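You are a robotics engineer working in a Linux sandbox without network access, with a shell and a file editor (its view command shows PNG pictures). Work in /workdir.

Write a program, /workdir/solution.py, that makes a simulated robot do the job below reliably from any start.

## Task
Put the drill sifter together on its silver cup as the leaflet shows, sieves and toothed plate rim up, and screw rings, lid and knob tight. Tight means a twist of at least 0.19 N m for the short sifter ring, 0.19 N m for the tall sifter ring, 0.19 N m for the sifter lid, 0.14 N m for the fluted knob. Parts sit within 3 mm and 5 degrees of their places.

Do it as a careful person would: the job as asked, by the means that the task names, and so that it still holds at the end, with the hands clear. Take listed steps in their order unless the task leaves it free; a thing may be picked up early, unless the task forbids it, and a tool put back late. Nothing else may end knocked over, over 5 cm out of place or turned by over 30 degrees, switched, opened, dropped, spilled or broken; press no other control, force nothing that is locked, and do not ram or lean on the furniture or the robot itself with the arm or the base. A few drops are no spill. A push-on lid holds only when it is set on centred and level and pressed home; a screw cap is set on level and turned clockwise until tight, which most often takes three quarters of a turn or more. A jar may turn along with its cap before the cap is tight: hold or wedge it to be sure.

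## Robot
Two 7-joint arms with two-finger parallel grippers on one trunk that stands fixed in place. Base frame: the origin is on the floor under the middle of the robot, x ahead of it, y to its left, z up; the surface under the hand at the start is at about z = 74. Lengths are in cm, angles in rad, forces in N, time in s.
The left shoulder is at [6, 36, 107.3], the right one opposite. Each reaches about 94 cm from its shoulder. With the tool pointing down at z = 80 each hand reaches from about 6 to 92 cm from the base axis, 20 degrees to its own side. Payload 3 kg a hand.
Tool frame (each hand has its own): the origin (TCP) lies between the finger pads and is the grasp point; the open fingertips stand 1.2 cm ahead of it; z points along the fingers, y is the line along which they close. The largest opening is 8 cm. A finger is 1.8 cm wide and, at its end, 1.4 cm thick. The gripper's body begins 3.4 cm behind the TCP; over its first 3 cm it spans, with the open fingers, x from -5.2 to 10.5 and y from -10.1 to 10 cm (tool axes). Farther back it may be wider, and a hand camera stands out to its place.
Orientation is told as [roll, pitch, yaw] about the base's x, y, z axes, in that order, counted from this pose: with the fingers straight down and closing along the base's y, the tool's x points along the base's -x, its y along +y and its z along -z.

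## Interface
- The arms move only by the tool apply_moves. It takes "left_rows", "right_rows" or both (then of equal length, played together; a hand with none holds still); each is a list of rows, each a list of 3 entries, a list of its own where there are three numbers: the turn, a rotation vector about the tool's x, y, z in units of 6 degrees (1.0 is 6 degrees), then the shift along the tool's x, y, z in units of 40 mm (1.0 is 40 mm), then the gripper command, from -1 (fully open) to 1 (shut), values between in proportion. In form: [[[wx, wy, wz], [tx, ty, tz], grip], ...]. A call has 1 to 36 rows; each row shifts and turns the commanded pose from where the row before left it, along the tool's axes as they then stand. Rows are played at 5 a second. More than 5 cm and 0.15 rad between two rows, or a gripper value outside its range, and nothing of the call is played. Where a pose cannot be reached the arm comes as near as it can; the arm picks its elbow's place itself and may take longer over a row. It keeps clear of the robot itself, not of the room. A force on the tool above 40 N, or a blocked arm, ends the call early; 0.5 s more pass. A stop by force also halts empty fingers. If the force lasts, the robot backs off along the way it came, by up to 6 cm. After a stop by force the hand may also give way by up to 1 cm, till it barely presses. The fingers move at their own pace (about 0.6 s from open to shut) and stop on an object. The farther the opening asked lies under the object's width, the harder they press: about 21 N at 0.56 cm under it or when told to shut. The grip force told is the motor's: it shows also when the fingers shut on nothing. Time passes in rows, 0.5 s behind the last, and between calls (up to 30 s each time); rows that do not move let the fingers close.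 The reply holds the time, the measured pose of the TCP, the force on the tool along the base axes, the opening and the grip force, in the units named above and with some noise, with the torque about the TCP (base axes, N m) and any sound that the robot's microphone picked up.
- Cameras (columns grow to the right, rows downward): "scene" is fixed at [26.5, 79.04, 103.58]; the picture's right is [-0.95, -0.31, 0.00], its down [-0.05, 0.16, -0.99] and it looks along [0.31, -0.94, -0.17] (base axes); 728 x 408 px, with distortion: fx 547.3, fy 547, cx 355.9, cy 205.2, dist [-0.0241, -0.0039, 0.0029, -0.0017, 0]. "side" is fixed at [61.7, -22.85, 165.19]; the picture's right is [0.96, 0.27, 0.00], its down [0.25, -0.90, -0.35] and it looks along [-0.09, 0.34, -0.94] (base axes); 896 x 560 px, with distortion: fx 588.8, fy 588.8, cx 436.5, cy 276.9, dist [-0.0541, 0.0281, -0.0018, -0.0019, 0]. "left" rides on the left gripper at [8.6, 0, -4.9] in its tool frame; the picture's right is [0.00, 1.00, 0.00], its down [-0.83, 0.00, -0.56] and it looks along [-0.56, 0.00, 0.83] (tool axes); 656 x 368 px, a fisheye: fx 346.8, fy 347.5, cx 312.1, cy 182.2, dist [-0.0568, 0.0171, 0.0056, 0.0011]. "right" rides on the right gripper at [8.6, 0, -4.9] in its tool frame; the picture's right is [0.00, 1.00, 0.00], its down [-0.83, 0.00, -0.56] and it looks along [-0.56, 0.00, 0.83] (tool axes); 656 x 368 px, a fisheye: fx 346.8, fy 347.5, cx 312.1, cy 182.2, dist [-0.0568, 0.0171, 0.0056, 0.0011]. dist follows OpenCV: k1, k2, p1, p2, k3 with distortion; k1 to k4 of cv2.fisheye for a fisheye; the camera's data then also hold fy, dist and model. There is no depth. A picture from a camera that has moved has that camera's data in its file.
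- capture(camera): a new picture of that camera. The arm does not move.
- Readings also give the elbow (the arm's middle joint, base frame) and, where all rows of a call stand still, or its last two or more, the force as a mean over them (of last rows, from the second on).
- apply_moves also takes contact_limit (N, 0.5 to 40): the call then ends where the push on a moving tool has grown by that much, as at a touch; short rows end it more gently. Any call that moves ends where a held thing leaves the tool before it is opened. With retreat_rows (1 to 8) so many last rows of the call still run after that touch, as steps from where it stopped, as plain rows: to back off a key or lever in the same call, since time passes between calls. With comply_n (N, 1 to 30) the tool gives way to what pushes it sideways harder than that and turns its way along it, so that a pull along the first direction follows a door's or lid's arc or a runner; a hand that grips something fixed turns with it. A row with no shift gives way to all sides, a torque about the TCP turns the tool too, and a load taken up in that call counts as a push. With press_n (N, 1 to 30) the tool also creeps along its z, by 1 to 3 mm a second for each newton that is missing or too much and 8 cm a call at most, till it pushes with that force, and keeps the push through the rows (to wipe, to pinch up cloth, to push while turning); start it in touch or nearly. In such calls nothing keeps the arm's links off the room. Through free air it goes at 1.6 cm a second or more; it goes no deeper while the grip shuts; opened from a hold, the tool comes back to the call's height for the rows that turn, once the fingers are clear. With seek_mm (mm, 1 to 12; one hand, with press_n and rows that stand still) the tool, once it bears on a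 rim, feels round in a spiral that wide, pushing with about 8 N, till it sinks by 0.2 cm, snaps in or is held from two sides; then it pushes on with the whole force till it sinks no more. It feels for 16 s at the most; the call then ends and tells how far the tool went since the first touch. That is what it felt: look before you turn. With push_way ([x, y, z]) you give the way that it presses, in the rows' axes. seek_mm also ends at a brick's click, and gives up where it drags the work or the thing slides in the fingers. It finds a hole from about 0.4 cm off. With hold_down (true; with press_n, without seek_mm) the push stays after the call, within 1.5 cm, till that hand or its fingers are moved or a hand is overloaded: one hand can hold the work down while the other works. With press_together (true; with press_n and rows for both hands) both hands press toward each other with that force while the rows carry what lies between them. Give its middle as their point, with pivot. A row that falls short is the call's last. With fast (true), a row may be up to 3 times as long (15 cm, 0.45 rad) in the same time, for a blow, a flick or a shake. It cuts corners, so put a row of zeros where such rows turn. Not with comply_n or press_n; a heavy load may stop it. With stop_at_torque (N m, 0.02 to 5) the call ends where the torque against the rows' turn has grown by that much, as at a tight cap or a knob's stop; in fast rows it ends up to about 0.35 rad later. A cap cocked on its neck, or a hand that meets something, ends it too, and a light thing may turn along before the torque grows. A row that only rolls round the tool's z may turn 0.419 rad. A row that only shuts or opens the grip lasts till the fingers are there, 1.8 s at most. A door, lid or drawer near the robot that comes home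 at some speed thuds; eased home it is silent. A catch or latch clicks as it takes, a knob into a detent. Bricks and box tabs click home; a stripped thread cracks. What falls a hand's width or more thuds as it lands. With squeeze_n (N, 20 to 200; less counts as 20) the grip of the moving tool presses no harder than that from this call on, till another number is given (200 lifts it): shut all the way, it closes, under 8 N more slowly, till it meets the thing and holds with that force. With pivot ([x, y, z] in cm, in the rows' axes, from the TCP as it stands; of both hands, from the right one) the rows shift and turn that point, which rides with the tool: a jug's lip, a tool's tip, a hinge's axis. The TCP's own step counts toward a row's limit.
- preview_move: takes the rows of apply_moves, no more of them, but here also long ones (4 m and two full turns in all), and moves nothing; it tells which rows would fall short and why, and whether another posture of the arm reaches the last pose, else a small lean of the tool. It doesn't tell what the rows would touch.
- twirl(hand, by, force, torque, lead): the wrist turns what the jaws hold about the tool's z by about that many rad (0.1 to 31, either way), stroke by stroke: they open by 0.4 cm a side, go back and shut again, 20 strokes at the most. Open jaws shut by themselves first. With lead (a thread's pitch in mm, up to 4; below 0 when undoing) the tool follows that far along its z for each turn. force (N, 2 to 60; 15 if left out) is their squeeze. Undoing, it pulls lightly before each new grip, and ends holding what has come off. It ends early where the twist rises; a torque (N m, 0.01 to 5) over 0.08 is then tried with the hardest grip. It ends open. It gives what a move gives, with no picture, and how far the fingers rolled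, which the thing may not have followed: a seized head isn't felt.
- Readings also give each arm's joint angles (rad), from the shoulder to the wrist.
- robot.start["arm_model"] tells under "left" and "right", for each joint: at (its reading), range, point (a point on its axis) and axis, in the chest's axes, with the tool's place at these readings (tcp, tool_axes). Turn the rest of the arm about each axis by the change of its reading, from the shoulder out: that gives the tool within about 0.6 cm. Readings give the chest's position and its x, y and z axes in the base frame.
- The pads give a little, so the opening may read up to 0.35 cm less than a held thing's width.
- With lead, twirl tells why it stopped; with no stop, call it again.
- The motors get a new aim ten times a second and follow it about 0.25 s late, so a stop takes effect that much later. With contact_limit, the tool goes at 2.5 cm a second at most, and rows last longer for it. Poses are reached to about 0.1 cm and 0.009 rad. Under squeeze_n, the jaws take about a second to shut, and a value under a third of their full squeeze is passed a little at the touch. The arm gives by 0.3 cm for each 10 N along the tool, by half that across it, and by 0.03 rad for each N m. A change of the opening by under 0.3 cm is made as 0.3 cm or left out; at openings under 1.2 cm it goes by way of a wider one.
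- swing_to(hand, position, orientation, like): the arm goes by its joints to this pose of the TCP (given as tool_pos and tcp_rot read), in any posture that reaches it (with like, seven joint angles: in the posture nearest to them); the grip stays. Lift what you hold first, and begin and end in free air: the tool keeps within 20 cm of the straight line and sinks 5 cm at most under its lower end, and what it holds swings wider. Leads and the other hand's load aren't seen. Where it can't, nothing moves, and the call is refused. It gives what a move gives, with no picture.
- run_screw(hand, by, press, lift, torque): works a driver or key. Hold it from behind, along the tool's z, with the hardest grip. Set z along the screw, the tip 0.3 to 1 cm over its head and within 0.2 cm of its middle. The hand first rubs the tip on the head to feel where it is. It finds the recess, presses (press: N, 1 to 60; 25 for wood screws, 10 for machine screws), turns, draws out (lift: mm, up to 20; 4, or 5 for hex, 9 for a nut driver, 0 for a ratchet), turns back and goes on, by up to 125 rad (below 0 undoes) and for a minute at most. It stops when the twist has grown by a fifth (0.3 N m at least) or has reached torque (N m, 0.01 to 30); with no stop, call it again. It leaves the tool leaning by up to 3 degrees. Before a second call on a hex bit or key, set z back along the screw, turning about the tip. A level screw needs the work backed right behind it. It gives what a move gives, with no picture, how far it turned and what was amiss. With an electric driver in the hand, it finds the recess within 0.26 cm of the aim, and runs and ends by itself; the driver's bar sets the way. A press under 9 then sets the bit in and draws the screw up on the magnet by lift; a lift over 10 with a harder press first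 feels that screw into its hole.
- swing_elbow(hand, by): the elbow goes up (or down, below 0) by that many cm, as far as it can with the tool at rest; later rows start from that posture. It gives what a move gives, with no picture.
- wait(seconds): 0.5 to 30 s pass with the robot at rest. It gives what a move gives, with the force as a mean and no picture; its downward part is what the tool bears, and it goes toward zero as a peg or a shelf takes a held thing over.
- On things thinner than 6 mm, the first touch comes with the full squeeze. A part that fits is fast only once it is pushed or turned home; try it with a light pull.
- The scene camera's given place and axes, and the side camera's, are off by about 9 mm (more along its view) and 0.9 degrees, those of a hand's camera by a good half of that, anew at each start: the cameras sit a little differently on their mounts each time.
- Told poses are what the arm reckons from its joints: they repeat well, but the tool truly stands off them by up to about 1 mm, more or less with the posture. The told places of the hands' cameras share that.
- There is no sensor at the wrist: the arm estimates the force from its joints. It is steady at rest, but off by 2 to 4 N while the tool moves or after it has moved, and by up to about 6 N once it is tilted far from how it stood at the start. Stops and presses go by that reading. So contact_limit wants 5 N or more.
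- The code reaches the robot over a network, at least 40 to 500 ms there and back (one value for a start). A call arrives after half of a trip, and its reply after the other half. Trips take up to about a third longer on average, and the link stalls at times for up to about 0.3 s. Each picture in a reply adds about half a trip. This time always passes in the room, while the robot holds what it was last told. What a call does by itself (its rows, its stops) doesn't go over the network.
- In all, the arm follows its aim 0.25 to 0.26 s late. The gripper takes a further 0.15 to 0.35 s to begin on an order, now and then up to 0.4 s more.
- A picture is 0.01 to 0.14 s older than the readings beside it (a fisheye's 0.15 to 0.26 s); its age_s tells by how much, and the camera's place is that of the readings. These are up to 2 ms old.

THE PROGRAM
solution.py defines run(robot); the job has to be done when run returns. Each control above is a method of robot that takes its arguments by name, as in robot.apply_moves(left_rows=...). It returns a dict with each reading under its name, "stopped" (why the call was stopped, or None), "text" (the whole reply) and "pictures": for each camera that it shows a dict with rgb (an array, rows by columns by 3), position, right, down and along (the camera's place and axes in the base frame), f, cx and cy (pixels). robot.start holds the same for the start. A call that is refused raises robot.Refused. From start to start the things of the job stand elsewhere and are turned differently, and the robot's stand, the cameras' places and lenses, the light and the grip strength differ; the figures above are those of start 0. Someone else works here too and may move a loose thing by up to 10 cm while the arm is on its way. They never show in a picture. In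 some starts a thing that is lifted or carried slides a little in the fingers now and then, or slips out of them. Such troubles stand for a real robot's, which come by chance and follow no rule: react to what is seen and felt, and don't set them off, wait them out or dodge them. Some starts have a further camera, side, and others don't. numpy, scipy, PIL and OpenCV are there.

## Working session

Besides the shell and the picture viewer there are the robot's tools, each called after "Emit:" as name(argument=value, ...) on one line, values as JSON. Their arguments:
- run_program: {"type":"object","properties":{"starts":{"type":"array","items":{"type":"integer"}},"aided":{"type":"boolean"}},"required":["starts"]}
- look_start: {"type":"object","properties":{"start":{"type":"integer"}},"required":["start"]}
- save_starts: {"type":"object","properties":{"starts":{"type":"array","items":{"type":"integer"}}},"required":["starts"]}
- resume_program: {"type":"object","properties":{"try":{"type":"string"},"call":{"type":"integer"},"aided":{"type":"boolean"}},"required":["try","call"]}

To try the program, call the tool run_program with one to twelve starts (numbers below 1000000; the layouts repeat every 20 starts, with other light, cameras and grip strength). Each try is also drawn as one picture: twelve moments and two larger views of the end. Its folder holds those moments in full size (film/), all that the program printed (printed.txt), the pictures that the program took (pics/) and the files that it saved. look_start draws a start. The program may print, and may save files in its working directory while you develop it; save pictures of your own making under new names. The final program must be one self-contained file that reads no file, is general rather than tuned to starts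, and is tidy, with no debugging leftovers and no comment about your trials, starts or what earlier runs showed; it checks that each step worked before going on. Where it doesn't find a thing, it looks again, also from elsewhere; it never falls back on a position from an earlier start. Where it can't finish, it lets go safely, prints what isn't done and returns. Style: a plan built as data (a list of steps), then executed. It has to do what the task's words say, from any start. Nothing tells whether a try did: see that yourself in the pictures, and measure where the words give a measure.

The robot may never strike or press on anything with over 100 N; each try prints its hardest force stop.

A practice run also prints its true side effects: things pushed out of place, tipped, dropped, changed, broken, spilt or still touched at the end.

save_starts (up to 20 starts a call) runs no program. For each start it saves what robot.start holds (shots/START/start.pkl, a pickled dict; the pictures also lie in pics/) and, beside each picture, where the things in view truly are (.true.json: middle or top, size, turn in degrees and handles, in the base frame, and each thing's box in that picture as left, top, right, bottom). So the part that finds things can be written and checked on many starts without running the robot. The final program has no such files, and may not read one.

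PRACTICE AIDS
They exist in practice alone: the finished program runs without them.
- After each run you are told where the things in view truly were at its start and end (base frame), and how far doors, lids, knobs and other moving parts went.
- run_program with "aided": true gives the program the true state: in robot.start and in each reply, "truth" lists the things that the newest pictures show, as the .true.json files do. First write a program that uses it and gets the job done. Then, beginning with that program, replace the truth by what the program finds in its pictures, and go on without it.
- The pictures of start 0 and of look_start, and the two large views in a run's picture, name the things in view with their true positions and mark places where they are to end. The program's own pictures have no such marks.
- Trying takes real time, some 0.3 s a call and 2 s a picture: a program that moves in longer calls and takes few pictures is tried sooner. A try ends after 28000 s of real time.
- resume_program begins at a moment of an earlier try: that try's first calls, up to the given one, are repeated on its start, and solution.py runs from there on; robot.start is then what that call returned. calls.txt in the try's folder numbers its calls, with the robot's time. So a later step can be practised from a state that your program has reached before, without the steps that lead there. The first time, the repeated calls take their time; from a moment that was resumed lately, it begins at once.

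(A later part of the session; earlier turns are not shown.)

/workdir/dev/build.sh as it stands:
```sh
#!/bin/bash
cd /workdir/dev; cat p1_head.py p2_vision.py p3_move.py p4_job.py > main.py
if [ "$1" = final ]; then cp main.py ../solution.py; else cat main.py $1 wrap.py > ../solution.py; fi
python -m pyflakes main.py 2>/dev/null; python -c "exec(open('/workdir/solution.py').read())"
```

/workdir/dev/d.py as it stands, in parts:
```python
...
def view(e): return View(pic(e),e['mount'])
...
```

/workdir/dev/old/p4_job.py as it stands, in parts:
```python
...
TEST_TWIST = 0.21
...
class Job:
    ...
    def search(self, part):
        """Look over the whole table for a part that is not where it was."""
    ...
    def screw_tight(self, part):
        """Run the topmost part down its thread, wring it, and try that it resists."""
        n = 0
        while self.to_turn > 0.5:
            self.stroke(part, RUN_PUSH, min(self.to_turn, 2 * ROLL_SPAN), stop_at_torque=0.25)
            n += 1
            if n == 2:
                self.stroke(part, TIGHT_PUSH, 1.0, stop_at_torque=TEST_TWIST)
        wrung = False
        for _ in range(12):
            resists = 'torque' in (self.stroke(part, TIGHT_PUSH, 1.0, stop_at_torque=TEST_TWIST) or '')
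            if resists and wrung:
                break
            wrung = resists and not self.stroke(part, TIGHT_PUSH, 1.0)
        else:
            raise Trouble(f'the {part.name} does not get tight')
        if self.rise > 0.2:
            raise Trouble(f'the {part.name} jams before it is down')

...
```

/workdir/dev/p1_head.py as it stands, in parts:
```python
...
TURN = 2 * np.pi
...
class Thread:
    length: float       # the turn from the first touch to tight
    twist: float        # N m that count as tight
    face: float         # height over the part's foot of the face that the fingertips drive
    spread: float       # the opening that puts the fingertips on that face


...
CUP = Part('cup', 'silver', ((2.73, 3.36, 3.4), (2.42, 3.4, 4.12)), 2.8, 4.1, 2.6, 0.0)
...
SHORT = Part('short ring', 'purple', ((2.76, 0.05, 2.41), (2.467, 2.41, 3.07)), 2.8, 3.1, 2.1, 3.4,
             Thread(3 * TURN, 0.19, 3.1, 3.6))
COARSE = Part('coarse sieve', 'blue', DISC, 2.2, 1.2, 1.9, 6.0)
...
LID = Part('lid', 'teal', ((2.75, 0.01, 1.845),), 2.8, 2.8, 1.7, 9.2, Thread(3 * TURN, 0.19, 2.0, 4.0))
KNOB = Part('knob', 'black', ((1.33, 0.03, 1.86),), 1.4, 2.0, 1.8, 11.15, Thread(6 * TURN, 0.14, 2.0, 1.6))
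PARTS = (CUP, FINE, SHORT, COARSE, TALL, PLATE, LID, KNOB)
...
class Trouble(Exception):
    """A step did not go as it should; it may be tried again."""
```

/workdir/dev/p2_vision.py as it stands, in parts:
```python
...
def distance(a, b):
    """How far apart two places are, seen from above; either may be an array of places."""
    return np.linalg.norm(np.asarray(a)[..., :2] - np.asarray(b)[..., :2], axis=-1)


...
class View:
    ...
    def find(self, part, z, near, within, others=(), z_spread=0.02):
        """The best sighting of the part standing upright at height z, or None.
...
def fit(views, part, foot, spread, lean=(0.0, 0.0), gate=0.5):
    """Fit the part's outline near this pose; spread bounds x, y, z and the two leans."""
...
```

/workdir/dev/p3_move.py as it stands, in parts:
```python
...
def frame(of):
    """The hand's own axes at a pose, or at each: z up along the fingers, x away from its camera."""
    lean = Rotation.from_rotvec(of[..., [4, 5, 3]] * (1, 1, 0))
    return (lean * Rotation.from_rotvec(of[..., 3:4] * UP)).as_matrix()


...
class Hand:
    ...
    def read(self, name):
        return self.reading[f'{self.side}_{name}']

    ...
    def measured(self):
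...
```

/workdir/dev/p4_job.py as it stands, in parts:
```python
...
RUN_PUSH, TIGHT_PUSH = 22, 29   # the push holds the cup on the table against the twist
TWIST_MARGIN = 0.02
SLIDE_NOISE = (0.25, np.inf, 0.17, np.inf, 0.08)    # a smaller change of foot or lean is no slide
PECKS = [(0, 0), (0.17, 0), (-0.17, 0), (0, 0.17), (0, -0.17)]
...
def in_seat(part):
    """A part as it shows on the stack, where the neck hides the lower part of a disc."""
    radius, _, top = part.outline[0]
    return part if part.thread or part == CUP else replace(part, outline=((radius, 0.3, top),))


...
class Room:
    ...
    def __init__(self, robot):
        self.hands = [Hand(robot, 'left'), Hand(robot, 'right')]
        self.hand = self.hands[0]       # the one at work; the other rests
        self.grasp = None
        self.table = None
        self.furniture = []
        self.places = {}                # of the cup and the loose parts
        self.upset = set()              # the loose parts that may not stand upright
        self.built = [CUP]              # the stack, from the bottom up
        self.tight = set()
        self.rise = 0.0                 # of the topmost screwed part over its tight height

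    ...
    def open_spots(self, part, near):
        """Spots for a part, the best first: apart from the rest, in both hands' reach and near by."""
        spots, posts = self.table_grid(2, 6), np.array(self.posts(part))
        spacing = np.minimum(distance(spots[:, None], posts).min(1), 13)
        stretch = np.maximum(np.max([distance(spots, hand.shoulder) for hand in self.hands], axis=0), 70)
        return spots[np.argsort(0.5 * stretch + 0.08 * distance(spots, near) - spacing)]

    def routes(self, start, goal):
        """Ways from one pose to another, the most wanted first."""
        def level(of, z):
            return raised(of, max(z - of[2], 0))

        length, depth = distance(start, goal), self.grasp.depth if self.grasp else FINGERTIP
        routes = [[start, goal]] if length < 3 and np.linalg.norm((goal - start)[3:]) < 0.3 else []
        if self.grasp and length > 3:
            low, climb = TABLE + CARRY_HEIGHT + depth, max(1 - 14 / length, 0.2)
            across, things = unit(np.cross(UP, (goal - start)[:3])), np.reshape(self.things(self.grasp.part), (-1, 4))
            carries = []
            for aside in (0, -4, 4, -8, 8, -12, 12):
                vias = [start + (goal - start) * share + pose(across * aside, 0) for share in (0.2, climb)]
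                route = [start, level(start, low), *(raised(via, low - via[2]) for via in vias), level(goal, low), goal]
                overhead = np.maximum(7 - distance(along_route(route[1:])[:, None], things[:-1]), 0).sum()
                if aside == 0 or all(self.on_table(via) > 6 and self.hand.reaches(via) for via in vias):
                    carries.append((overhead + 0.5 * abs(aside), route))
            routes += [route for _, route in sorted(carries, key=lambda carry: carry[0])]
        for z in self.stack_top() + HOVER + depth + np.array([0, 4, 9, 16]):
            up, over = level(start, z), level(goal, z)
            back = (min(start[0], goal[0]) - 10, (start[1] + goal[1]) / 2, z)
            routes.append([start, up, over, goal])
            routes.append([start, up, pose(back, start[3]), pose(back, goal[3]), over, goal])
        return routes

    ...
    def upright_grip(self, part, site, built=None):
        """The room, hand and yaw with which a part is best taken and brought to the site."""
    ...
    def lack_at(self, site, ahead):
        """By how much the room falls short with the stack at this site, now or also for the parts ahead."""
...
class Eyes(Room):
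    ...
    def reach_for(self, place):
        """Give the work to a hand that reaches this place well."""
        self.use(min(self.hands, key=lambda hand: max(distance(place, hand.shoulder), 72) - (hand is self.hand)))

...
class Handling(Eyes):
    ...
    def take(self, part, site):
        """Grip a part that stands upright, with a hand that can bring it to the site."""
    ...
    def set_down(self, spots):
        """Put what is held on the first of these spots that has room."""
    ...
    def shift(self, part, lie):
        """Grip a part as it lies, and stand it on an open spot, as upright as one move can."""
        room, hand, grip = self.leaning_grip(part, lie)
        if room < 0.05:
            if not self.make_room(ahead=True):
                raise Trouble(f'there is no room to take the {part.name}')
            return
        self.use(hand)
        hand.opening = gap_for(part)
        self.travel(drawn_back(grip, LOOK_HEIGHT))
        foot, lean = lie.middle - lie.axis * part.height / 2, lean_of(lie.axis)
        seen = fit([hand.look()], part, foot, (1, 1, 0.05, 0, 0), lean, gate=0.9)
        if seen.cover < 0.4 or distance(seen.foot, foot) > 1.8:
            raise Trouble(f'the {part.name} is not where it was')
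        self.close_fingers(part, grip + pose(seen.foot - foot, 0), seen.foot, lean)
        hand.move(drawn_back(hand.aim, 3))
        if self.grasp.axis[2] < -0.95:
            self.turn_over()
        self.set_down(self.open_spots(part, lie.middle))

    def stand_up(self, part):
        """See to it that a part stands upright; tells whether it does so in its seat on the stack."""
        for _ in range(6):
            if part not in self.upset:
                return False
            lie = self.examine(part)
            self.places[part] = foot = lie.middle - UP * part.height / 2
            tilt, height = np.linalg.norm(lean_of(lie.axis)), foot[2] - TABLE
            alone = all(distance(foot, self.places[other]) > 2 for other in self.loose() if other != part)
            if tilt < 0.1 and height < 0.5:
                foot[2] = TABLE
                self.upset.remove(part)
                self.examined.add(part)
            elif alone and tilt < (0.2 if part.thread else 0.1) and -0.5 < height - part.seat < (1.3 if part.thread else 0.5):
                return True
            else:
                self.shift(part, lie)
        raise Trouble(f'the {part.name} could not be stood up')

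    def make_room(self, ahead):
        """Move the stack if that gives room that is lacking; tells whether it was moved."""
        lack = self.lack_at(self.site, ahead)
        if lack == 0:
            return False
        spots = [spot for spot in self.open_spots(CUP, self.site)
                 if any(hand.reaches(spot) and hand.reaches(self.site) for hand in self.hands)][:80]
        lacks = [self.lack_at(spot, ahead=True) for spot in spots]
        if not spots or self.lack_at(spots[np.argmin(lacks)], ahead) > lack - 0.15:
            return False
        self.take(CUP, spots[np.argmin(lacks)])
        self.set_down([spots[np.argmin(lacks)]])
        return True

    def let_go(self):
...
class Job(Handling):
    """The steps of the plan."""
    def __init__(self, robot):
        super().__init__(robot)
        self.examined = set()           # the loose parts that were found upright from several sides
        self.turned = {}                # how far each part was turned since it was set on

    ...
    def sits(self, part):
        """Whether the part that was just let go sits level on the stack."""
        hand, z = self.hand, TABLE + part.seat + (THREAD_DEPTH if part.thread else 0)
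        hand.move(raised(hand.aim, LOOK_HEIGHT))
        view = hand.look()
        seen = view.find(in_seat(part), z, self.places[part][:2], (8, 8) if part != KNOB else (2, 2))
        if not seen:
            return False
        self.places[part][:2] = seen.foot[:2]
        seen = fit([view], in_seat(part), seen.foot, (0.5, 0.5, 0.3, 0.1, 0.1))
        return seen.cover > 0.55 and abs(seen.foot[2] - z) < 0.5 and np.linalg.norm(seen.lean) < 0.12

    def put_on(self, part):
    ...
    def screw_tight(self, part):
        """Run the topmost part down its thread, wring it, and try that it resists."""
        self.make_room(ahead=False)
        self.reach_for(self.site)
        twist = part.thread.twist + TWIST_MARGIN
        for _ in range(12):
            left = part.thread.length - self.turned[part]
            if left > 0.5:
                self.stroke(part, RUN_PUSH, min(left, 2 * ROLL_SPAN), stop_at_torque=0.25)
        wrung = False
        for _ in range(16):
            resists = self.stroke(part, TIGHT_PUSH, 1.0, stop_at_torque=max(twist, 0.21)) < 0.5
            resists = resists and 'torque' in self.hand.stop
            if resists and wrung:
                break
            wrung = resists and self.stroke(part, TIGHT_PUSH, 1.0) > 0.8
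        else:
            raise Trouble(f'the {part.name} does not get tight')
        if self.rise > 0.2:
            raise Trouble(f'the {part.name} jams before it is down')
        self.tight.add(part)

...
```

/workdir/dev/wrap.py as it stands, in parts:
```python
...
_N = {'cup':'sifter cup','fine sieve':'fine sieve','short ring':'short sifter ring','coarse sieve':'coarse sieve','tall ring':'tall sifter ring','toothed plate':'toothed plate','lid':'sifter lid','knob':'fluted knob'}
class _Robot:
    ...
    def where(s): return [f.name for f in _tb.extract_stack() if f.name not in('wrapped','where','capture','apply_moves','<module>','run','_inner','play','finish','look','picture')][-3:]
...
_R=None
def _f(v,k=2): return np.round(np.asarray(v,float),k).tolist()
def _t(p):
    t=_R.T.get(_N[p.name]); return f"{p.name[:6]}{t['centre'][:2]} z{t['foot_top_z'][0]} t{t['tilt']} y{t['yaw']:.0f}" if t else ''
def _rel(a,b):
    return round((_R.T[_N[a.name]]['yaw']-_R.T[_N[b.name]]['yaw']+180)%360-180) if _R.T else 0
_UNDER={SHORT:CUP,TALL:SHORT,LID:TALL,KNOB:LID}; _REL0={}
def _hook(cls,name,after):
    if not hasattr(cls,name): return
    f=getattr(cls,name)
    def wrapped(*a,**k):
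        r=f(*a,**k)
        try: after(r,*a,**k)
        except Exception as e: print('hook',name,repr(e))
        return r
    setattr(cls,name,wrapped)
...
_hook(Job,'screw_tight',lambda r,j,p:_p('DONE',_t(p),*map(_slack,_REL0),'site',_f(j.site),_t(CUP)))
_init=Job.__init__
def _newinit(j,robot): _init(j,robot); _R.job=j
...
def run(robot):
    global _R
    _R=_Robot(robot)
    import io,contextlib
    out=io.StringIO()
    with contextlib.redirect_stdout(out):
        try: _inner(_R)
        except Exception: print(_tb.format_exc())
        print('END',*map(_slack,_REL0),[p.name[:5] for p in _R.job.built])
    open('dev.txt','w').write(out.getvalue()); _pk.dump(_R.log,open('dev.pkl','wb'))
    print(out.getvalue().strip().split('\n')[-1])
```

```bash
cd /workdir/runs && grep -H "~ call" 0*/dev.txt | cut -c1-150 | head -60
```

```text
020_start1/dev.txt:   ~ call 75: sifter cup [40.0, -15.5, 76.0] -> [40.9, -15.6, 76.0] tilt 0
020_start1/dev.txt:   ~ call 75: fine sieve [40.0, -15.5, 78.2] -> [40.9, -15.6, 78.2] tilt 0
020_start1/dev.txt:   ~ call 75: short sifter ring [40.0, -15.5, 79.0] -> [40.9, -15.6, 78.9] tilt 0
021_start24/dev.txt:   ~ call 59: sifter cup [52.8, -18.1, 76.0] -> [52.6, -18.1, 77.7] tilt 0
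021_start24/dev.txt:   ~ call 62: sifter cup [52.6, -18.2, 77.4] -> [52.6, -17.9, 76.2] tilt 1
021_start24/dev.txt:   ~ call 64: sifter cup [52.5, -18.1, 76.0] -> [52.5, -18.0, 77.8] tilt 0
021_start24/dev.txt:   ~ call 67: sifter cup [52.5, -18.0, 77.5] -> [52.6, -17.9, 76.3] tilt 0
021_start24/dev.txt:   ~ call 69: sifter cup [52.5, -17.9, 76.1] -> [52.5, -17.8, 77.8] tilt 0
021_start24/dev.txt:   ~ call 72: sifter cup [52.5, -17.7, 77.5] -> [52.6, -17.5, 76.3] tilt 0
021_start24/dev.txt:   ~ call 74: sifter cup [52.4, -17.6, 76.0] -> [52.4, -17.5, 77.8] tilt 0
021_start24/dev.txt:   ~ call 75: sifter cup [52.4, -17.5, 77.8] -> [52.4, -4.2, 76.1] tilt 0
021_start5/dev.txt:   ~ call 34: sifter cup [54.3, 5.7, 76.0] -> [53.9, 6.4, 76.0] tilt 0
021_start5/dev.txt:   ~ call 59: sifter cup [53.7, 7.2, 76.1] -> [53.6, 7.1, 77.8] tilt 0
021_start5/dev.txt:   ~ call 62: sifter cup [53.7, 7.1, 77.5] -> [53.6, 7.2, 76.4] tilt 0
021_start5/dev.txt:   ~ call 64: sifter cup [53.5, 7.2, 76.1] -> [53.5, 7.2, 77.8] tilt 0
021_start5/dev.txt:   ~ call 67: sifter cup [53.7, 7.3, 77.6] -> [53.7, 7.4, 76.4] tilt 0
021_start5/dev.txt:   ~ call 69: sifter cup [53.6, 7.4, 76.0] -> [53.7, 7.4, 77.9] tilt 0
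021_start5/dev.txt:   ~ call 72: sifter cup [53.9, 7.5, 77.5] -> [54.1, 7.8, 76.4] tilt 0
021_start5/dev.txt:   ~ call 74: sifter cup [54.0, 7.8, 76.0] -> [54.0, 7.9, 77.9] tilt 0
021_start5/dev.txt:   ~ call 75: sifter cup [54.0, 7.9, 77.9] -> [39.7, -5.0, 76.1] tilt 0
021_start7/dev.txt:   ~ call 59: sifter cup [42.8, 5.8, 76.1] -> [42.6, 5.8, 77.8] tilt 0
021_start7/dev.txt:   ~ call 62: sifter cup [42.6, 5.9, 77.4] -> [42.4, 6.0, 76.2] tilt 0
021_start7/dev.txt:   ~ call 64: sifter cup [42.5, 5.9, 76.1] -> [42.5, 5.9, 77.9] tilt 0
021_start7/dev.txt:   ~ call 67: sifter cup [42.5, 6.0, 77.5] -> [42.6, 6.2, 76.3] tilt 0
021_start7/dev.txt:   ~ call 69: sifter cup [42.7, 6.0, 76.0] -> [42.6, 6.0, 77.9] tilt 0
021_start7/dev.txt:   ~ call 72: sifter cup [42.6, 6.2, 77.5] -> [42.4, 6.3, 76.3] tilt 0
021_start7/dev.txt:   ~ call 74: sifter cup [42.3, 6.5, 76.1] -> [42.3, 6.5, 77.9] tilt 0
021_start7/dev.txt:   ~ call 75: sifter cup [42.3, 6.5, 77.9] -> [44.2, 22.7, 76.1] tilt 0
023_start0/dev.txt:   ~ call 276: sifter cup [50.8, 14.0, 76.0] -> [52.2, 14.8, 76.0] tilt 0
023_start0/dev.txt:   ~ call 276: fine sieve [50.8, 14.1, 78.2] -> [52.2, 14.8, 78.2] tilt 0
023_start0/dev.txt:   ~ call 276: coarse sieve [50.8, 14.1, 80.6] -> [52.2, 14.8, 80.6] tilt 0
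023_start0/dev.txt:   ~ call 276: toothed plate [50.8, 14.1, 84.0] -> [52.2, 14.8, 84.0] tilt 0
023_start0/dev.txt:   ~ call 276: short sifter ring [50.8, 14.0, 79.0] -> [52.2, 14.8, 78.9] tilt 0
023_start0/dev.txt:   ~ call 276: tall sifter ring [50.8, 14.0, 81.9] -> [52.2, 14.8, 81.9] tilt 0
023_start0/dev.txt:   ~ call 276: sifter lid [50.8, 14.0, 84.6] -> [52.2, 14.8, 84.6] tilt 0
023_start0/dev.txt:   ~ call 276: fluted knob [50.8, 14.0, 86.1] -> [52.2, 14.8, 86.1] tilt 0
023_start0/dev.txt:   ~ call 283: sifter cup [52.2, 14.8, 76.1] -> [54.2, 14.6, 76.1] tilt 1
023_start0/dev.txt:   ~ call 283: fine sieve [52.2, 14.8, 78.2] -> [54.2, 14.6, 78.2] tilt 1
023_start0/dev.txt:   ~ call 283: coarse sieve [52.2, 14.8, 80.6] -> [54.2, 14.6, 80.6] tilt 1
023_start0/dev.txt:   ~ call 283: toothed plate [52.3, 14.9, 84.0] -> [54.2, 14.5, 84.0] tilt 1
023_start0/dev.txt:   ~ call 283: short sifter ring [52.2, 14.8, 79.0] -> [54.2, 14.5, 79.0] tilt 1
023_start0/dev.txt:   ~ call 283: tall sifter ring [52.2, 14.8, 81.9] -> [54.2, 14.5, 81.9] tilt 1
023_start0/dev.txt:   ~ call 283: sifter lid [52.3, 14.9, 84.6] -> [54.2, 14.5, 84.6] tilt 1
023_start0/dev.txt:   ~ call 283: fluted knob [52.3, 14.9, 86.1] -> [54.2, 14.5, 86.1] tilt 1
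023_start24/dev.txt:   ~ call 101: sifter cup [53.6, -20.2, 76.0] -> [66.7, 15.5, 76.0] tilt 0
023_start24/dev.txt:   ~ call 101: fine sieve [53.7, -20.2, 78.6] -> [66.9, 15.4, 78.6] tilt 53
023_start24/dev.txt:   ~ call 101: toothed plate [67.2, 6.5, 74.6] -> [68.9, 7.2, 74.6] tilt 0
023_start24/dev.txt:   ~ call 101: short sifter ring [53.6, -20.2, 79.1] -> [66.7, 15.5, 79.1] tilt 0
023_start24/dev.txt:   ~ call 101: sifter lid [62.1, -8.8, 75.4] -> [63.8, -8.0, 75.4] tilt 0
023_start5/dev.txt:   ~ call 256: sifter cup [56.5, 8.0, 76.1] -> [60.6, 8.6, 76.1] tilt 2
023_start5/dev.txt:   ~ call 256: fine sieve [56.5, 8.0, 78.2] -> [60.6, 8.4, 78.3] tilt 2
023_start5/dev.txt:   ~ call 256: coarse sieve [56.6, 8.0, 80.6] -> [60.5, 8.5, 80.7] tilt 2
023_start5/dev.txt:   ~ call 256: toothed plate [56.5, 8.0, 84.0] -> [60.5, 8.3, 84.1] tilt 2
023_start5/dev.txt:   ~ call 256: short sifter ring [56.5, 8.0, 79.0] -> [60.6, 8.5, 79.0] tilt 2
023_start5/dev.txt:   ~ call 256: tall sifter ring [56.5, 8.0, 81.9] -> [60.5, 8.4, 82.0] tilt 2
023_start5/dev.txt:   ~ call 256: sifter lid [56.5, 8.0, 84.6] -> [60.5, 8.3, 84.7] tilt 2
023_start5/dev.txt:   ~ call 256: fluted knob [56.5, 8.0, 86.1] -> [60.4, 8.3, 86.2] tilt 2
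023_start5/dev.txt:   ~ call 263: sifter cup [60.6, 8.6, 76.1] -> [62.9, 8.2, 76.0] tilt 0
023_start5/dev.txt:   ~ call 263: fine sieve [60.7, 8.6, 78.2] -> [62.9, 8.2, 78.2] tilt 0
023_start5/dev.txt:   ~ call 263: coarse sieve [60.6, 8.7, 80.6] -> [63.0, 8.2, 80.6] tilt 0
```

```bash
cd /workdir/runs && python - <<'E'
import glob,re,ast
import numpy as np
for f in sorted(glob.glob('0*/dev.txt')):
    for l in open(f):
        m=re.search(r'~ call (\d+): (.*?) (\[.*?\]) -> (\[.*?\]) tilt (\d+)',l)
        if m:
            a,b=np.array(eval(m[3])),np.array(eval(m[4]))
            if np.linalg.norm(a-b)>2.5 and not f.startswith(('021','026','027','028','029')): print(f[:12],m[1],m[2],a,b,m[5])
E
ls -d 0* | tr '\n' ' '
```

```text
023_start24/ 101 sifter cup [ 53.6 -20.2  76. ] [66.7 15.5 76. ] 0
023_start24/ 101 fine sieve [ 53.7 -20.2  78.6] [66.9 15.4 78.6] 53
023_start24/ 101 short sifter ring [ 53.6 -20.2  79.1] [66.7 15.5 79.1] 0
023_start5/d 256 sifter cup [56.5  8.  76.1] [60.6  8.6 76.1] 2
023_start5/d 256 fine sieve [56.5  8.  78.2] [60.6  8.4 78.3] 2
023_start5/d 256 coarse sieve [56.6  8.  80.6] [60.5  8.5 80.7] 2
023_start5/d 256 toothed plate [56.5  8.  84. ] [60.5  8.3 84.1] 2
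023_start5/d 256 short sifter ring [56.5  8.  79. ] [60.6  8.5 79. ] 2
023_start5/d 256 tall sifter ring [56.5  8.  81.9] [60.5  8.4 82. ] 2
023_start5/d 256 sifter lid [56.5  8.  84.6] [60.5  8.3 84.7] 2
023_start5/d 256 fluted knob [56.5  8.  86.1] [60.4  8.3 86.2] 2
025_start15/ 73 short sifter ring [56.8 15.5 75.5] [49.5 20.6 75.5] 0
025_start19/ 14 tall sifter ring [67.2 20.4 76. ] [72.7 21.2 76. ] 0
025_start2/d 20 sifter cup [50.1  8.7 76. ] [45.  10.1 76. ] 0
025_start6/d 48 toothed plate [62.5  5.5 74.6] [63.6  8.3 74.6] 0
025_start8/d 12 toothed plate [49.6 18.3 74.6] [47.7 22.9 74.6] 0
025_start8/d 152 toothed plate [46.5 25.6 74.6] [42.6 22.7 74.6] 0
002_start0 003_start5 004_start5 005_start5 006_start5 007_start5 008_start5 009_start5 010_start5 011_start5 012_start5 013_start5 014_start5 015_start5 016_start5 017_start5 018_start1 018_start15 018_start3 018_start7 019_start20 019_start22 019_start24 019_start26 019_start28 019_start29 019_start30 019_start32 019_start33 019_start34 019_start36 019_start38 020_start0 020_start1 020_start24 020_start3 020_start5 020_start7 021_start24 021_start5 021_start7 022_start0 022_start1 022_start24 022_start3 022_start34 022_start36 022_start5 022_start7 023_start0 023_start1 023_start24 023_start34 023_start5 023_start7 024_start24 024_start25 024_start44 024_start5 025_start10 025_start11 025_start12 025_start13 025_start15 025_start17 025_start18 025_start19 025_start2 025_start6 025_start8 025_start9 026_start11 027_start11 028_start0 028_start11 028_start12 028_start2 028_start9 029_start0 029_start11 029_start12 029_start13 029_start9 
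```

```bash
cd /workdir/dev && python - <<'E'
import re
def sub(f,a,b):
    s=open(f).read(); assert s.count(a)==1,(f,a,s.count(a)); open(f,'w').write(s.replace(a,b))
h='p1_head.py'; j='p4_job.py'
sub(h,"    twist: float        # N m that count as tight\n","")
s=open(h).read(); s=s.replace("3 * TURN, 0.19, ","3 * TURN, ").replace("6 * TURN, 0.14, ","6 * TURN, "); open(h,'w').write(s)
sub(j,"TWIST_MARGIN = 0.02\n","TEST_TWIST = 0.21       # N m: a little over the most that any part has to bear\n")
sub(j,"        twist = part.thread.twist + TWIST_MARGIN\n","")
sub(j,"stop_at_torque=max(twist, 0.21))","stop_at_torque=TEST_TWIST)")
sub(j,"        self.examined = set()           # the loose parts that were found upright from several sides\n","")
sub(j,"        self.built = [CUP]  ","        self.examined = set()           # those that were found upright from several sides\n        self.built = [CUP]  ")
sub(j,"things[:-1])","things)")
sub(j,"""            if not self.make_room(ahead=True):
                raise Trouble(f'there is no room to take the {part.name}')
            return
""","""            self.clear_round(part)
            return
""")
sub(j,"""    def stand_up(self, part):""",'''    def clear_round(self, part):
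        """Give the fingers room at a part, by moving a neighbour."""
        for other in sorted(self.places, key=lambda other: distance(self.places[other], self.places[part])):
            place = self.places[other]
            if other != part and other not in self.upset and 2 < distance(place, self.places[part]) < 13:
                spots = self.open_spots(other, place)
                if self.upright_grip(other, spots[0])[0] >= 0.3:
                    self.take(other, spots[0])
                    self.set_down(spots)
                    return
        raise Trouble(f'there is no room to take the {part.name}')

    def stand_up(self, part):''')
sub(j,'''        """Move the stack if that gives room that is lacking; tells whether it was moved."""
        lack = self.lack_at(self.site, ahead)
        if lack == 0:
            return False
''','''        """Move the stack if that gives room that is lacking."""
        lack = self.lack_at(self.site, ahead)
        if lack == 0:
            return
''')
sub(j,'''        if not spots or self.lack_at(spots[np.argmin(lacks)], ahead) > lack - 0.15:
            return False
        self.take(CUP, spots[np.argmin(lacks)])
        self.set_down([spots[np.argmin(lacks)]])
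        return True
''','''        if spots and self.lack_at(spots[np.argmin(lacks)], ahead) < lack - 0.15:
            self.take(CUP, spots[np.argmin(lacks)])
            self.set_down([spots[np.argmin(lacks)]])
''')
sub(j,'''        self.make_room(ahead=False)
        self.reach_for(self.site)
''','''        if self.turned[part] > TURN:        # only then does the stack hang on it
            self.make_room(ahead=False)
        self.reach_for(self.site)
''')
sub(j,'''        seen = view.find(in_seat(part), z, self.places[part][:2], (8, 8) if part != KNOB else (2, 2))
        if not seen:
            return False
        self.places[part][:2] = seen.foot[:2]
        seen = fit([view], in_seat(part), seen.foot, (0.5, 0.5, 0.3, 0.1, 0.1))
        return seen.cover > 0.55 and abs(seen.foot[2] - z) < 0.5 and np.linalg.norm(seen.lean) < 0.12
''','''        level = fit([view], in_seat(part), (*self.places[part][:2], z), (1, 1, 0.02, 0, 0), gate=0.9)
        seen = fit([view], in_seat(part), level.foot, (0.5, 0.5, 0.3, 0.1, 0.1))
        self.places[part][:2] = level.foot[:2]
        return seen.cover > 0.55 and abs(seen.foot[2] - z) < 0.5 and np.linalg.norm(seen.lean) < 0.12
''')
w='wrap.py'
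s=open(w).read()
a=s.index("def _hook(");b=s.index("_init=Job.__init__")
s=s[:a]+'''def _hook(name,after,cls=None):
    cls=cls or next(c for c in Job.__mro__ if name in c.__dict__)
    f=getattr(cls,name)
    def wrapped(*a,**k):
        r=f(*a,**k)
        try: after(r,*a,**k)
        except Exception as e: print('hook',name,repr(e))
        return r
    setattr(cls,name,wrapped)
def _p(tag,*a): print(f'[{_R.n} t{_R.time:.0f}] {tag}',*a)
def _seat(r,j,p,*a):
    if p in _UNDER: _REL0[p]=_rel(p,_UNDER[p])
    _p('seat',j.hand.side,'est',_f(j.places[p]),_t(p),_t(CUP),'under',_t(j.built[-1]))
def _slack(p): return f"{p.name[:4]}{(_rel(p,_UNDER[p])-_REL0[p]+180)%360-180:+d}" if p in _REL0 else ''
def _e(j,p): return f"e{distance(j.places[p],_R.T[_N[p.name]]['centre']):.1f}" if _N[p.name] in _R.T else ''
_hook('look_over',lambda r,j,*a:_p('survey',r,*[f"{p.name[:5]}{_f(j.places[p][:2],1)}"+_e(j,p)+'U'*(p in j.upset) for p in j.places]))
_hook('calibrate',lambda r,j:_p('cal',j.hand.side,_f(j.hand.mount[:3]),_f(np.degrees(j.hand.mount[3:]))))
_hook('close_fingers',lambda r,j,p,g,f,l:_p('grip',j.hand.side,p.name,_f(f),_t(p),'w',j.hand.read('width'),'lean',_f(j.grasp.lean[1]),'pitch',_f(np.linalg.norm(g[4:]))))
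_hook('look_at_grasp',lambda r,j,v:(np.linalg.norm(r[:3])>.15 or abs(r[4])>.07) and j.grasp.bias.any() and _p('  slide',_f(r),_t(j.grasp.part)))
_hook('release',lambda r,j:'seat' not in _R.where() and _p('release',_R.where()[-2:],_f(j.hand.aim)))
_hook('examine',lambda r,j,p:_p('examined',p.name,_f(r.middle),_f(r.axis),_R.T.get(_N[p.name],{}).get('centre'),_t(p)))
_hook('shift',lambda r,j,p,l:_p('shifted',_f(j.places[p]),_t(p)))
_hook('turn_over',lambda r,j:_p('turned over'))
_hook('clear_round',lambda r,j,p:_p('cleared round',p.name))
_hook('doubt_top',lambda r,j:_p('doubt top'))
_hook('seat',_seat)
_hook('sits',lambda r,j,p:_p('sits',r,_f(j.places[p][:2]),_t(p)))
def _lower(r,h,g,*a,**k):
    j=_R.job
    if 'seat' in _R.where()[-2:] and j.grasp and 'limit' in k and _R.T:
        a,b=_R.T[_N[j.grasp.part.name]],_R.T[_N['cup']]; d=np.subtract(a['centre'],b['centre'])@frame(h.aim); now=h.measured()
        _p('  peck',r,'off',_f(d[:2],1),'z',a['foot_top_z'][0],'t',a['tilt'],b['tilt'],'est',round((now[:3]+frame(now)@j.grasp.foot)[2],2))
_hook('lower',_lower,Hand)
_hook('stroke',lambda r,j,p,push,a,**k:_p(f'  s{push}',f'a{a:.1f} r{r:.2f} h{j.rise:.2f} turned{j.turned[p]:.1f}',_slack(p),*(('e',_f(np.subtract(_R.T[_N['cup']]['centre'][:2],j.site),1),'cupyaw',_R.T[_N['cup']]['yaw']) if _R.T else ()),k.get('stop_at_torque',''),j.hand.stop and ('T' if 'torque' in j.hand.stop else j.hand.stop[:40])))
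_hook('put_on',lambda r,j,p:_p('PUT',_t(p),'site',_f(j.site),_t(CUP)))
_hook('screw_tight',lambda r,j,p:_p('DONE',_t(p),*map(_slack,_REL0),'site',_f(j.site),_t(CUP)))
'''+s[b:]
s=s.replace("print(out.getvalue().strip().split('\\n')[-1])","print(out.getvalue().strip().split('\\n')[-1],'troubles',len([l for l in out.getvalue().split('\\n') if l.startswith(('put_on','screw_t','survey','withdr'))]))")
open(w,'w').write(s)
E
./build.sh; awk 'length>120{print FILENAME": "FNR": "length}' p*.py
```

```text
p4_job.py: 482: 126
```

Emit:
run_program(starts=[6,8,18,10,15,17,36,2], aided=true)

```text
start 6: the program ran to its end; ended at 614 s after 297 calls; force stops 9, the hardest at 102 N; side effects: sifter lid is still touched; sifter knob is still touched; picture: runs/030_start6/film.png
truly, at the start (base frame, cm): sifter cup middle [54.6, 13.2, 76.0], turned -53.0 degrees; fine sieve middle [49.7, -13.7, 74.6], turned -48.0 degrees; coarse sieve middle [46.5, 12.0, 74.6], turned -99.0 degrees; toothed plate middle [62.5, 5.5, 74.6], turned -6.0 degrees; short sifter ring middle [61.7, -4.4, 75.5], turned 133.0 degrees; tall sifter ring middle [49.2, 3.1, 76.0], turned 176.0 degrees; sifter lid middle [46.3, -26.1, 75.4], turned 84.0 degrees; fluted knob middle [57.8, -12.8, 75.0], turned 92.0 degrees; leaflet middle [80.2, -6.6, 87.3], turned -88.0 degrees
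truly, at the end (base frame, cm): sifter cup middle [48.2, 4.4, 76.1], turned -84.0 degrees; fine sieve middle [48.2, 4.5, 78.2], turned -77.0 degrees; coarse sieve middle [48.2, 4.5, 80.6], turned 0.0 degrees; toothed plate middle [48.3, 4.5, 84.0], turned -144.0 degrees; short sifter ring middle [48.2, 4.4, 79.0], turned 83.0 degrees; tall sifter ring middle [48.2, 4.4, 81.9], turned -77.0 degrees; sifter lid middle [48.2, 4.4, 84.7], turned -37.0 degrees; fluted knob middle [48.3, 4.4, 86.8], turned 33.0 degrees; leaflet middle [80.2, -6.6, 87.3], turned -88.0 degrees; teal t-shirt middle [57.6, -66.0, 76.4], its own corners (two of the hem, then the upper outer ends) [[56.9, -63.0, 74.1], [55.7, -65.2, 74.1], [59.9, -70.9, 74.1], [49.6, -64.4, 74.7]], the middle of its top edge [63.7, -65.9, 75.0], 23% lying open
END shor+5 tall+7 lid+8 ['cup', 'fine ', 'short', 'coars', 'tall ', 'tooth', 'lid'] troubles 9

start 8: the program ran to its end; ended at 172 s after 97 calls; force stops 0; side effects: none; picture: runs/030_start8/film.png
truly, at the start (base frame, cm): sifter cup middle [54.9, 8.2, 76.0], turned 20.0 degrees; fine sieve middle [39.1, 14.0, 74.6], turned 57.0 degrees; coarse sieve middle [37.0, 32.5, 74.6], turned -27.0 degrees; toothed plate middle [49.6, 18.3, 74.6], turned 54.0 degrees; short sifter ring middle [39.9, 4.7, 75.5], turned -113.0 degrees; tall sifter ring middle [49.7, 33.7, 76.0], turned 105.0 degrees; sifter lid middle [48.0, -7.5, 75.4], turned -95.0 degrees; fluted knob middle [40.0, -14.1, 75.0], turned -144.0 degrees; leaflet middle [72.1, 13.2, 87.3], turned -90.0 degrees
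truly, at the end (base frame, cm): sifter cup middle [58.5, 13.4, 76.0], turned 19.0 degrees; fine sieve middle [39.1, 14.0, 74.6], turned 57.0 degrees; coarse sieve middle [37.0, 32.5, 74.6], turned -27.0 degrees; toothed plate middle [49.6, 18.3, 74.6], turned 54.0 degrees; short sifter ring middle [39.9, 4.7, 75.5], turned -113.0 degrees; tall sifter ring middle [49.7, 33.7, 76.0], turned 105.0 degrees; sifter lid middle [48.0, -7.5, 75.4], turned -95.0 degrees; fluted knob middle [40.0, -14.1, 75.0], turned -144.0 degrees; teal t-shirt middle [47.6, -51.0, 76.4], its own corners (two of the hem, then the upper outer ends) [[46.9, -48.0, 74.1], [45.7, -50.2, 74.1], [50.0, -55.9, 74.1], [39.6, -49.3, 74.7]], the middle of its top edge [53.7, -50.9, 75.0], 23% lying open
END ['cup'] troubles 8

start 18: the program ran to its end; ended at 608 s after 352 calls; force stops 0; side effects: none; picture: runs/030_start18/film.png
truly, at the start (base frame, cm): sifter cup middle [54.7, -4.9, 76.0], turned 105.0 degrees; fine sieve middle [63.6, -21.8, 74.6], turned -146.0 degrees; coarse sieve middle [63.3, -6.9, 74.6], turned 120.0 degrees; toothed plate middle [44.6, 3.6, 74.6], turned 67.0 degrees; short sifter ring middle [45.7, 17.3, 75.5], turned -121.0 degrees; tall sifter ring middle [65.6, 20.3, 76.0], turned -178.0 degrees; sifter lid middle [52.3, -32.4, 75.4], turned 176.0 degrees; fluted knob middle [63.7, 5.5, 75.0], turned -163.0 degrees; teal t-shirt middle [57.6, -61.0, 76.4], its own corners (two of the hem, then the upper outer ends) [[56.9, -58.0, 74.1], [55.7, -60.2, 74.1], [59.9, -65.9, 74.1], [49.6, -59.4, 74.7]], the middle of its top edge [63.7, -60.9, 75.0], 23% lying open; leaflet middle [79.8, -10.2, 87.3], turned -92.0 degrees
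truly, at the end (base frame, cm): sifter cup middle [49.5, -12.8, 76.0], turned 137.0 degrees; fine sieve middle [49.5, -12.9, 78.2], turned -84.0 degrees; coarse sieve middle [49.5, -12.8, 80.6], turned 9.0 degrees; toothed plate middle [49.5, -12.8, 84.0], turned -9.0 degrees; short sifter ring middle [49.5, -12.8, 79.0], turned -82.0 degrees; tall sifter ring middle [49.5, -12.8, 81.9], turned -69.0 degrees; sifter lid middle [49.5, -12.8, 84.6], turned 104.0 degrees; fluted knob middle [49.5, -12.8, 86.1], turned -148.0 degrees; teal t-shirt middle [57.6, -61.0, 76.4], its own corners (two of the hem, then the upper outer ends) [[56.9, -58.0, 74.1], [55.7, -60.2, 74.1], [59.9, -65.9, 74.1], [49.6, -59.4, 74.7]], the middle of its top edge [63.7, -60.9, 75.0], 23% lying open
END shor+0 tall+4 lid+6 knob+0 ['cup', 'fine ', 'short', 'coars', 'tall ', 'tooth', 'lid', 'knob'] troubles 1

start 10: the program ran to its end; ended at 661 s after 349 calls; force stops 8, the hardest at 69 N; side effects: sifter lid is still touched; sifter knob is still touched; picture: runs/030_start10/film.png
truly, at the start (base frame, cm): sifter cup middle [59.5, 15.2, 76.0], turned -25.0 degrees; fine sieve middle [51.0, 8.4, 74.6], turned -96.0 degrees; coarse sieve middle [68.3, 27.8, 74.6], turned 33.0 degrees; toothed plate middle [50.5, 28.9, 74.6], turned -165.0 degrees; short sifter ring middle [63.8, -6.9, 75.5], turned -32.0 degrees; tall sifter ring middle [66.3, 5.5, 76.0], turned -139.0 degrees; sifter lid middle [58.6, -19.9, 75.4], turned -144.0 degrees; fluted knob middle [53.7, -6.4, 75.0], turned 140.0 degrees
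truly, at the end (base frame, cm): sifter cup middle [54.3, 4.0, 76.0], turned -49.0 degrees; fine sieve middle [54.3, 4.0, 78.2], turned -116.0 degrees; coarse sieve middle [54.3, 4.0, 80.6], turned 86.0 degrees; toothed plate middle [54.2, 4.0, 84.0], turned -39.0 degrees; short sifter ring middle [54.3, 4.0, 79.0], turned 49.0 degrees; tall sifter ring middle [54.3, 4.0, 81.9], turned -91.0 degrees; sifter lid middle [54.3, 4.0, 84.6], turned -11.0 degrees; fluted knob middle [53.9, 4.2, 87.1], turned 102.0 degrees; leaflet middle [83.6, 2.5, 87.3], turned -93.0 degrees; teal t-shirt middle [62.6, -56.0, 76.4], its own corners (two of the hem, then the upper outer ends) [[61.9, -53.0, 74.1], [60.7, -55.2, 74.1], [64.9, -60.9, 74.1], [54.6, -54.4, 74.7]], the middle of its top edge [68.7, -55.9, 75.0], 23% lying open
END shor+5 tall+5 lid+6 ['cup', 'fine ', 'short', 'coars', 'tall ', 'tooth', 'lid'] troubles 10

start 15: the program ran to its end; ended at 876 s after 404 calls; force stops 1, the hardest at 40 N; side effects: none; picture: runs/030_start15/film.png
truly, at the start (base frame, cm): sifter cup middle [63.8, -31.1, 76.0], turned 61.0 degrees; fine sieve middle [63.1, -13.7, 74.6], turned -2.0 degrees; coarse sieve middle [57.2, 7.2, 74.6], turned 107.0 degrees; toothed plate middle [48.2, 2.7, 74.6], turned 14.0 degrees; short sifter ring middle [56.8, 15.5, 75.5], turned 26.0 degrees; tall sifter ring middle [61.9, 25.0, 76.0], turned -25.0 degrees; sifter lid middle [55.5, -16.9, 75.4], turned 169.0 degrees; fluted knob middle [56.3, -5.7, 75.0], turned -143.0 degrees; leaflet middle [77.2, -0.6, 87.3], turned -90.0 degrees
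truly, at the end (base frame, cm): sifter cup middle [42.2, -25.7, 76.0], turned 157.0 degrees; fine sieve middle [42.2, -25.8, 78.2], turned 107.0 degrees; coarse sieve middle [42.3, -25.7, 80.6], turned -58.0 degrees; toothed plate middle [42.2, -25.7, 84.0], turned -76.0 degrees; short sifter ring middle [42.2, -25.7, 79.0], turned 106.0 degrees; tall sifter ring middle [42.2, -25.7, 81.9], turned 159.0 degrees; sifter lid middle [42.2, -25.7, 84.6], turned 80.0 degrees; fluted knob middle [42.2, -25.7, 86.1], turned -176.0 degrees; teal t-shirt middle [52.6, -66.0, 76.4], its own corners (two of the hem, then the upper outer ends) [[51.9, -63.0, 74.1], [50.7, -65.2, 74.1], [54.9, -70.9, 74.1], [44.6, -64.4, 74.7]], the middle of its top edge [58.7, -65.9, 75.0], 23% lying open
END shor+0 tall+4 lid+6 knob-1 ['cup', 'fine ', 'short', 'coars', 'tall ', 'tooth', 'lid', 'knob'] troubles 3

start 17: the program ran to its end; ended at 663 s after 356 calls; force stops 0; side effects: none; picture: runs/030_start17/film.png
truly, at the start (base frame, cm): sifter cup middle [68.0, 19.2, 76.0], turned 108.0 degrees; fine sieve middle [64.3, -17.6, 74.6], turned -40.0 degrees; coarse sieve middle [62.8, 37.6, 74.6], turned 173.0 degrees; toothed plate middle [63.1, 5.5, 74.6], turned 65.0 degrees; short sifter ring middle [54.0, -1.6, 75.5], turned 48.0 degrees; tall sifter ring middle [64.5, 30.0, 76.0], turned 170.0 degrees; sifter lid middle [58.9, 21.7, 75.4], turned 177.0 degrees; fluted knob middle [70.4, -3.2, 75.0], turned -11.0 degrees; leaflet middle [85.7, 13.1, 87.3], turned -97.0 degrees
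truly, at the end (base frame, cm): sifter cup middle [51.1, 13.1, 76.0], turned -126.0 degrees; fine sieve middle [51.2, 13.1, 78.2], turned 98.0 degrees; coarse sieve middle [51.2, 13.1, 80.6], turned 21.0 degrees; toothed plate middle [51.1, 13.1, 84.0], turned -61.0 degrees; short sifter ring middle [51.1, 13.1, 79.0], turned -176.0 degrees; tall sifter ring middle [51.1, 13.1, 81.9], turned -12.0 degrees; sifter lid middle [51.1, 13.1, 84.6], turned 69.0 degrees; fluted knob middle [51.1, 13.1, 86.1], turned 115.0 degrees; teal t-shirt middle [62.6, -46.0, 76.4], its own corners (two of the hem, then the upper outer ends) [[61.9, -43.0, 74.1], [60.7, -45.2, 74.1], [65.0, -50.9, 74.1], [54.6, -44.3, 74.7]], the middle of its top edge [68.7, -45.9, 75.0], 23% lying open
END shor+5 tall+5 lid+7 knob+8 ['cup', 'fine ', 'short', 'coars', 'tall ', 'tooth', 'lid', 'knob'] troubles 0

start 36: the program ran to its end; ended at 982 s after 624 calls; force stops 0; side effects: none; picture: runs/030_start36/film.png
truly, at the start (base frame, cm): sifter cup middle [59.8, -15.5, 76.0], turned -47.0 degrees; fine sieve middle [73.5, -24.0, 74.6], turned 117.0 degrees; coarse sieve middle [42.1, 16.5, 74.6], turned 18.0 degrees; toothed plate middle [61.7, 12.5, 74.6], turned 139.0 degrees; short sifter ring middle [47.3, -6.8, 75.5], turned -148.0 degrees; tall sifter ring middle [52.0, 15.8, 76.0], turned 84.0 degrees; sifter lid middle [55.4, 2.8, 75.4], turned -29.0 degrees; fluted knob middle [67.6, 5.1, 75.0], turned -179.0 degrees; leaflet middle [82.2, 2.6, 87.3], turned -90.0 degrees; teal t-shirt middle [57.6, -61.0, 76.4], its own corners (two of the hem, then the upper outer ends) [[56.9, -58.0, 74.1], [55.7, -60.2, 74.1], [59.9, -65.9, 74.1], [49.6, -59.4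, 74.7]], the middle of its top edge [63.7, -60.9, 75.0], 23% lying open
truly, at the end (base frame, cm): sifter cup middle [60.5, -11.7, 76.0], turned -176.0 degrees; fine sieve middle [60.5, -11.8, 78.2], turned 27.0 degrees; coarse sieve middle [60.5, -11.8, 80.6], turned -63.0 degrees; toothed plate middle [60.5, -11.8, 84.0], turned 127.0 degrees; short sifter ring middle [60.5, -11.7, 79.0], turned 90.0 degrees; tall sifter ring middle [60.5, -11.7, 81.9], turned -12.0 degrees; sifter lid middle [60.5, -11.7, 84.6], turned -34.0 degrees; fluted knob middle [60.5, -11.7, 86.7], turned 178.0 degrees; teal t-shirt middle [57.6, -61.0, 76.4], its own corners (two of the hem, then the upper outer ends) [[56.9, -58.0, 74.1], [55.7, -60.2, 74.1], [59.9, -65.9, 74.1], [49.6, -59.4, 74.7]], the middle of its top edge [63.7, -60.9, 75.0], 23% lying open
END shor+4 tall+1 lid+10 knob+0 ['cup', 'fine ', 'short', 'coars', 'tall ', 'tooth', 'lid'] troubles 9

start 2: the program ran to its end; ended at 776 s after 396 calls; force stops 0; side effects: none; picture: runs/030_start2/film.png
truly, at the start (base frame, cm): sifter cup middle [50.1, 8.7, 76.0], turned 88.0 degrees; fine sieve middle [51.1, 33.9, 74.6], turned -72.0 degrees; coarse sieve middle [67.4, 21.8, 74.6], turned 120.0 degrees; toothed plate middle [52.7, 17.6, 74.6], turned -137.0 degrees; short sifter ring middle [60.2, -7.4, 75.5], turned 26.0 degrees; tall sifter ring middle [58.2, 25.4, 76.0], turned 93.0 degrees; sifter lid middle [64.1, 3.8, 75.4], turned 167.0 degrees; fluted knob middle [59.0, 36.4, 75.0], turned -97.0 degrees; leaflet middle [82.1, 18.7, 87.3], turned -90.0 degrees; teal t-shirt middle [57.6, -46.0, 76.4], its own corners (two of the hem, then the upper outer ends) [[56.9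, -43.0, 74.1], [55.7, -45.2, 74.1], [59.9, -50.9, 74.1], [49.6, -44.4, 74.7]], the middle of its top edge [63.7, -45.9, 75.0], 23% lying open
truly, at the end (base frame, cm): sifter cup middle [56.9, 2.1, 76.0], turned -16.0 degrees; fine sieve middle [56.9, 2.1, 78.2], turned -179.0 degrees; coarse sieve middle [56.9, 2.1, 80.6], turned 104.0 degrees; toothed plate middle [56.8, 2.0, 84.0], turned 15.0 degrees; short sifter ring middle [56.9, 2.1, 79.0], turned -79.0 degrees; tall sifter ring middle [56.9, 2.1, 81.9], turned 115.0 degrees; sifter lid middle [56.9, 2.1, 84.6], turned -47.0 degrees; fluted knob middle [56.9, 2.1, 86.1], turned 146.0 degrees; teal t-shirt middle [57.6, -46.0, 76.4], its own corners (two of the hem, then the upper outer ends) [[56.9, -43.0, 74.1], [55.7, -45.2, 74.1], [59.9, -50.9, 74.1], [49.6, -44.4, 74.7]], the middle of its top edge [63.7, -45.9, 75.0], 23% lying open
END shor+0 tall+5 lid+6 knob+0 ['cup', 'fine ', 'short', 'coars', 'tall ', 'tooth', 'lid', 'knob'] troubles 0
```

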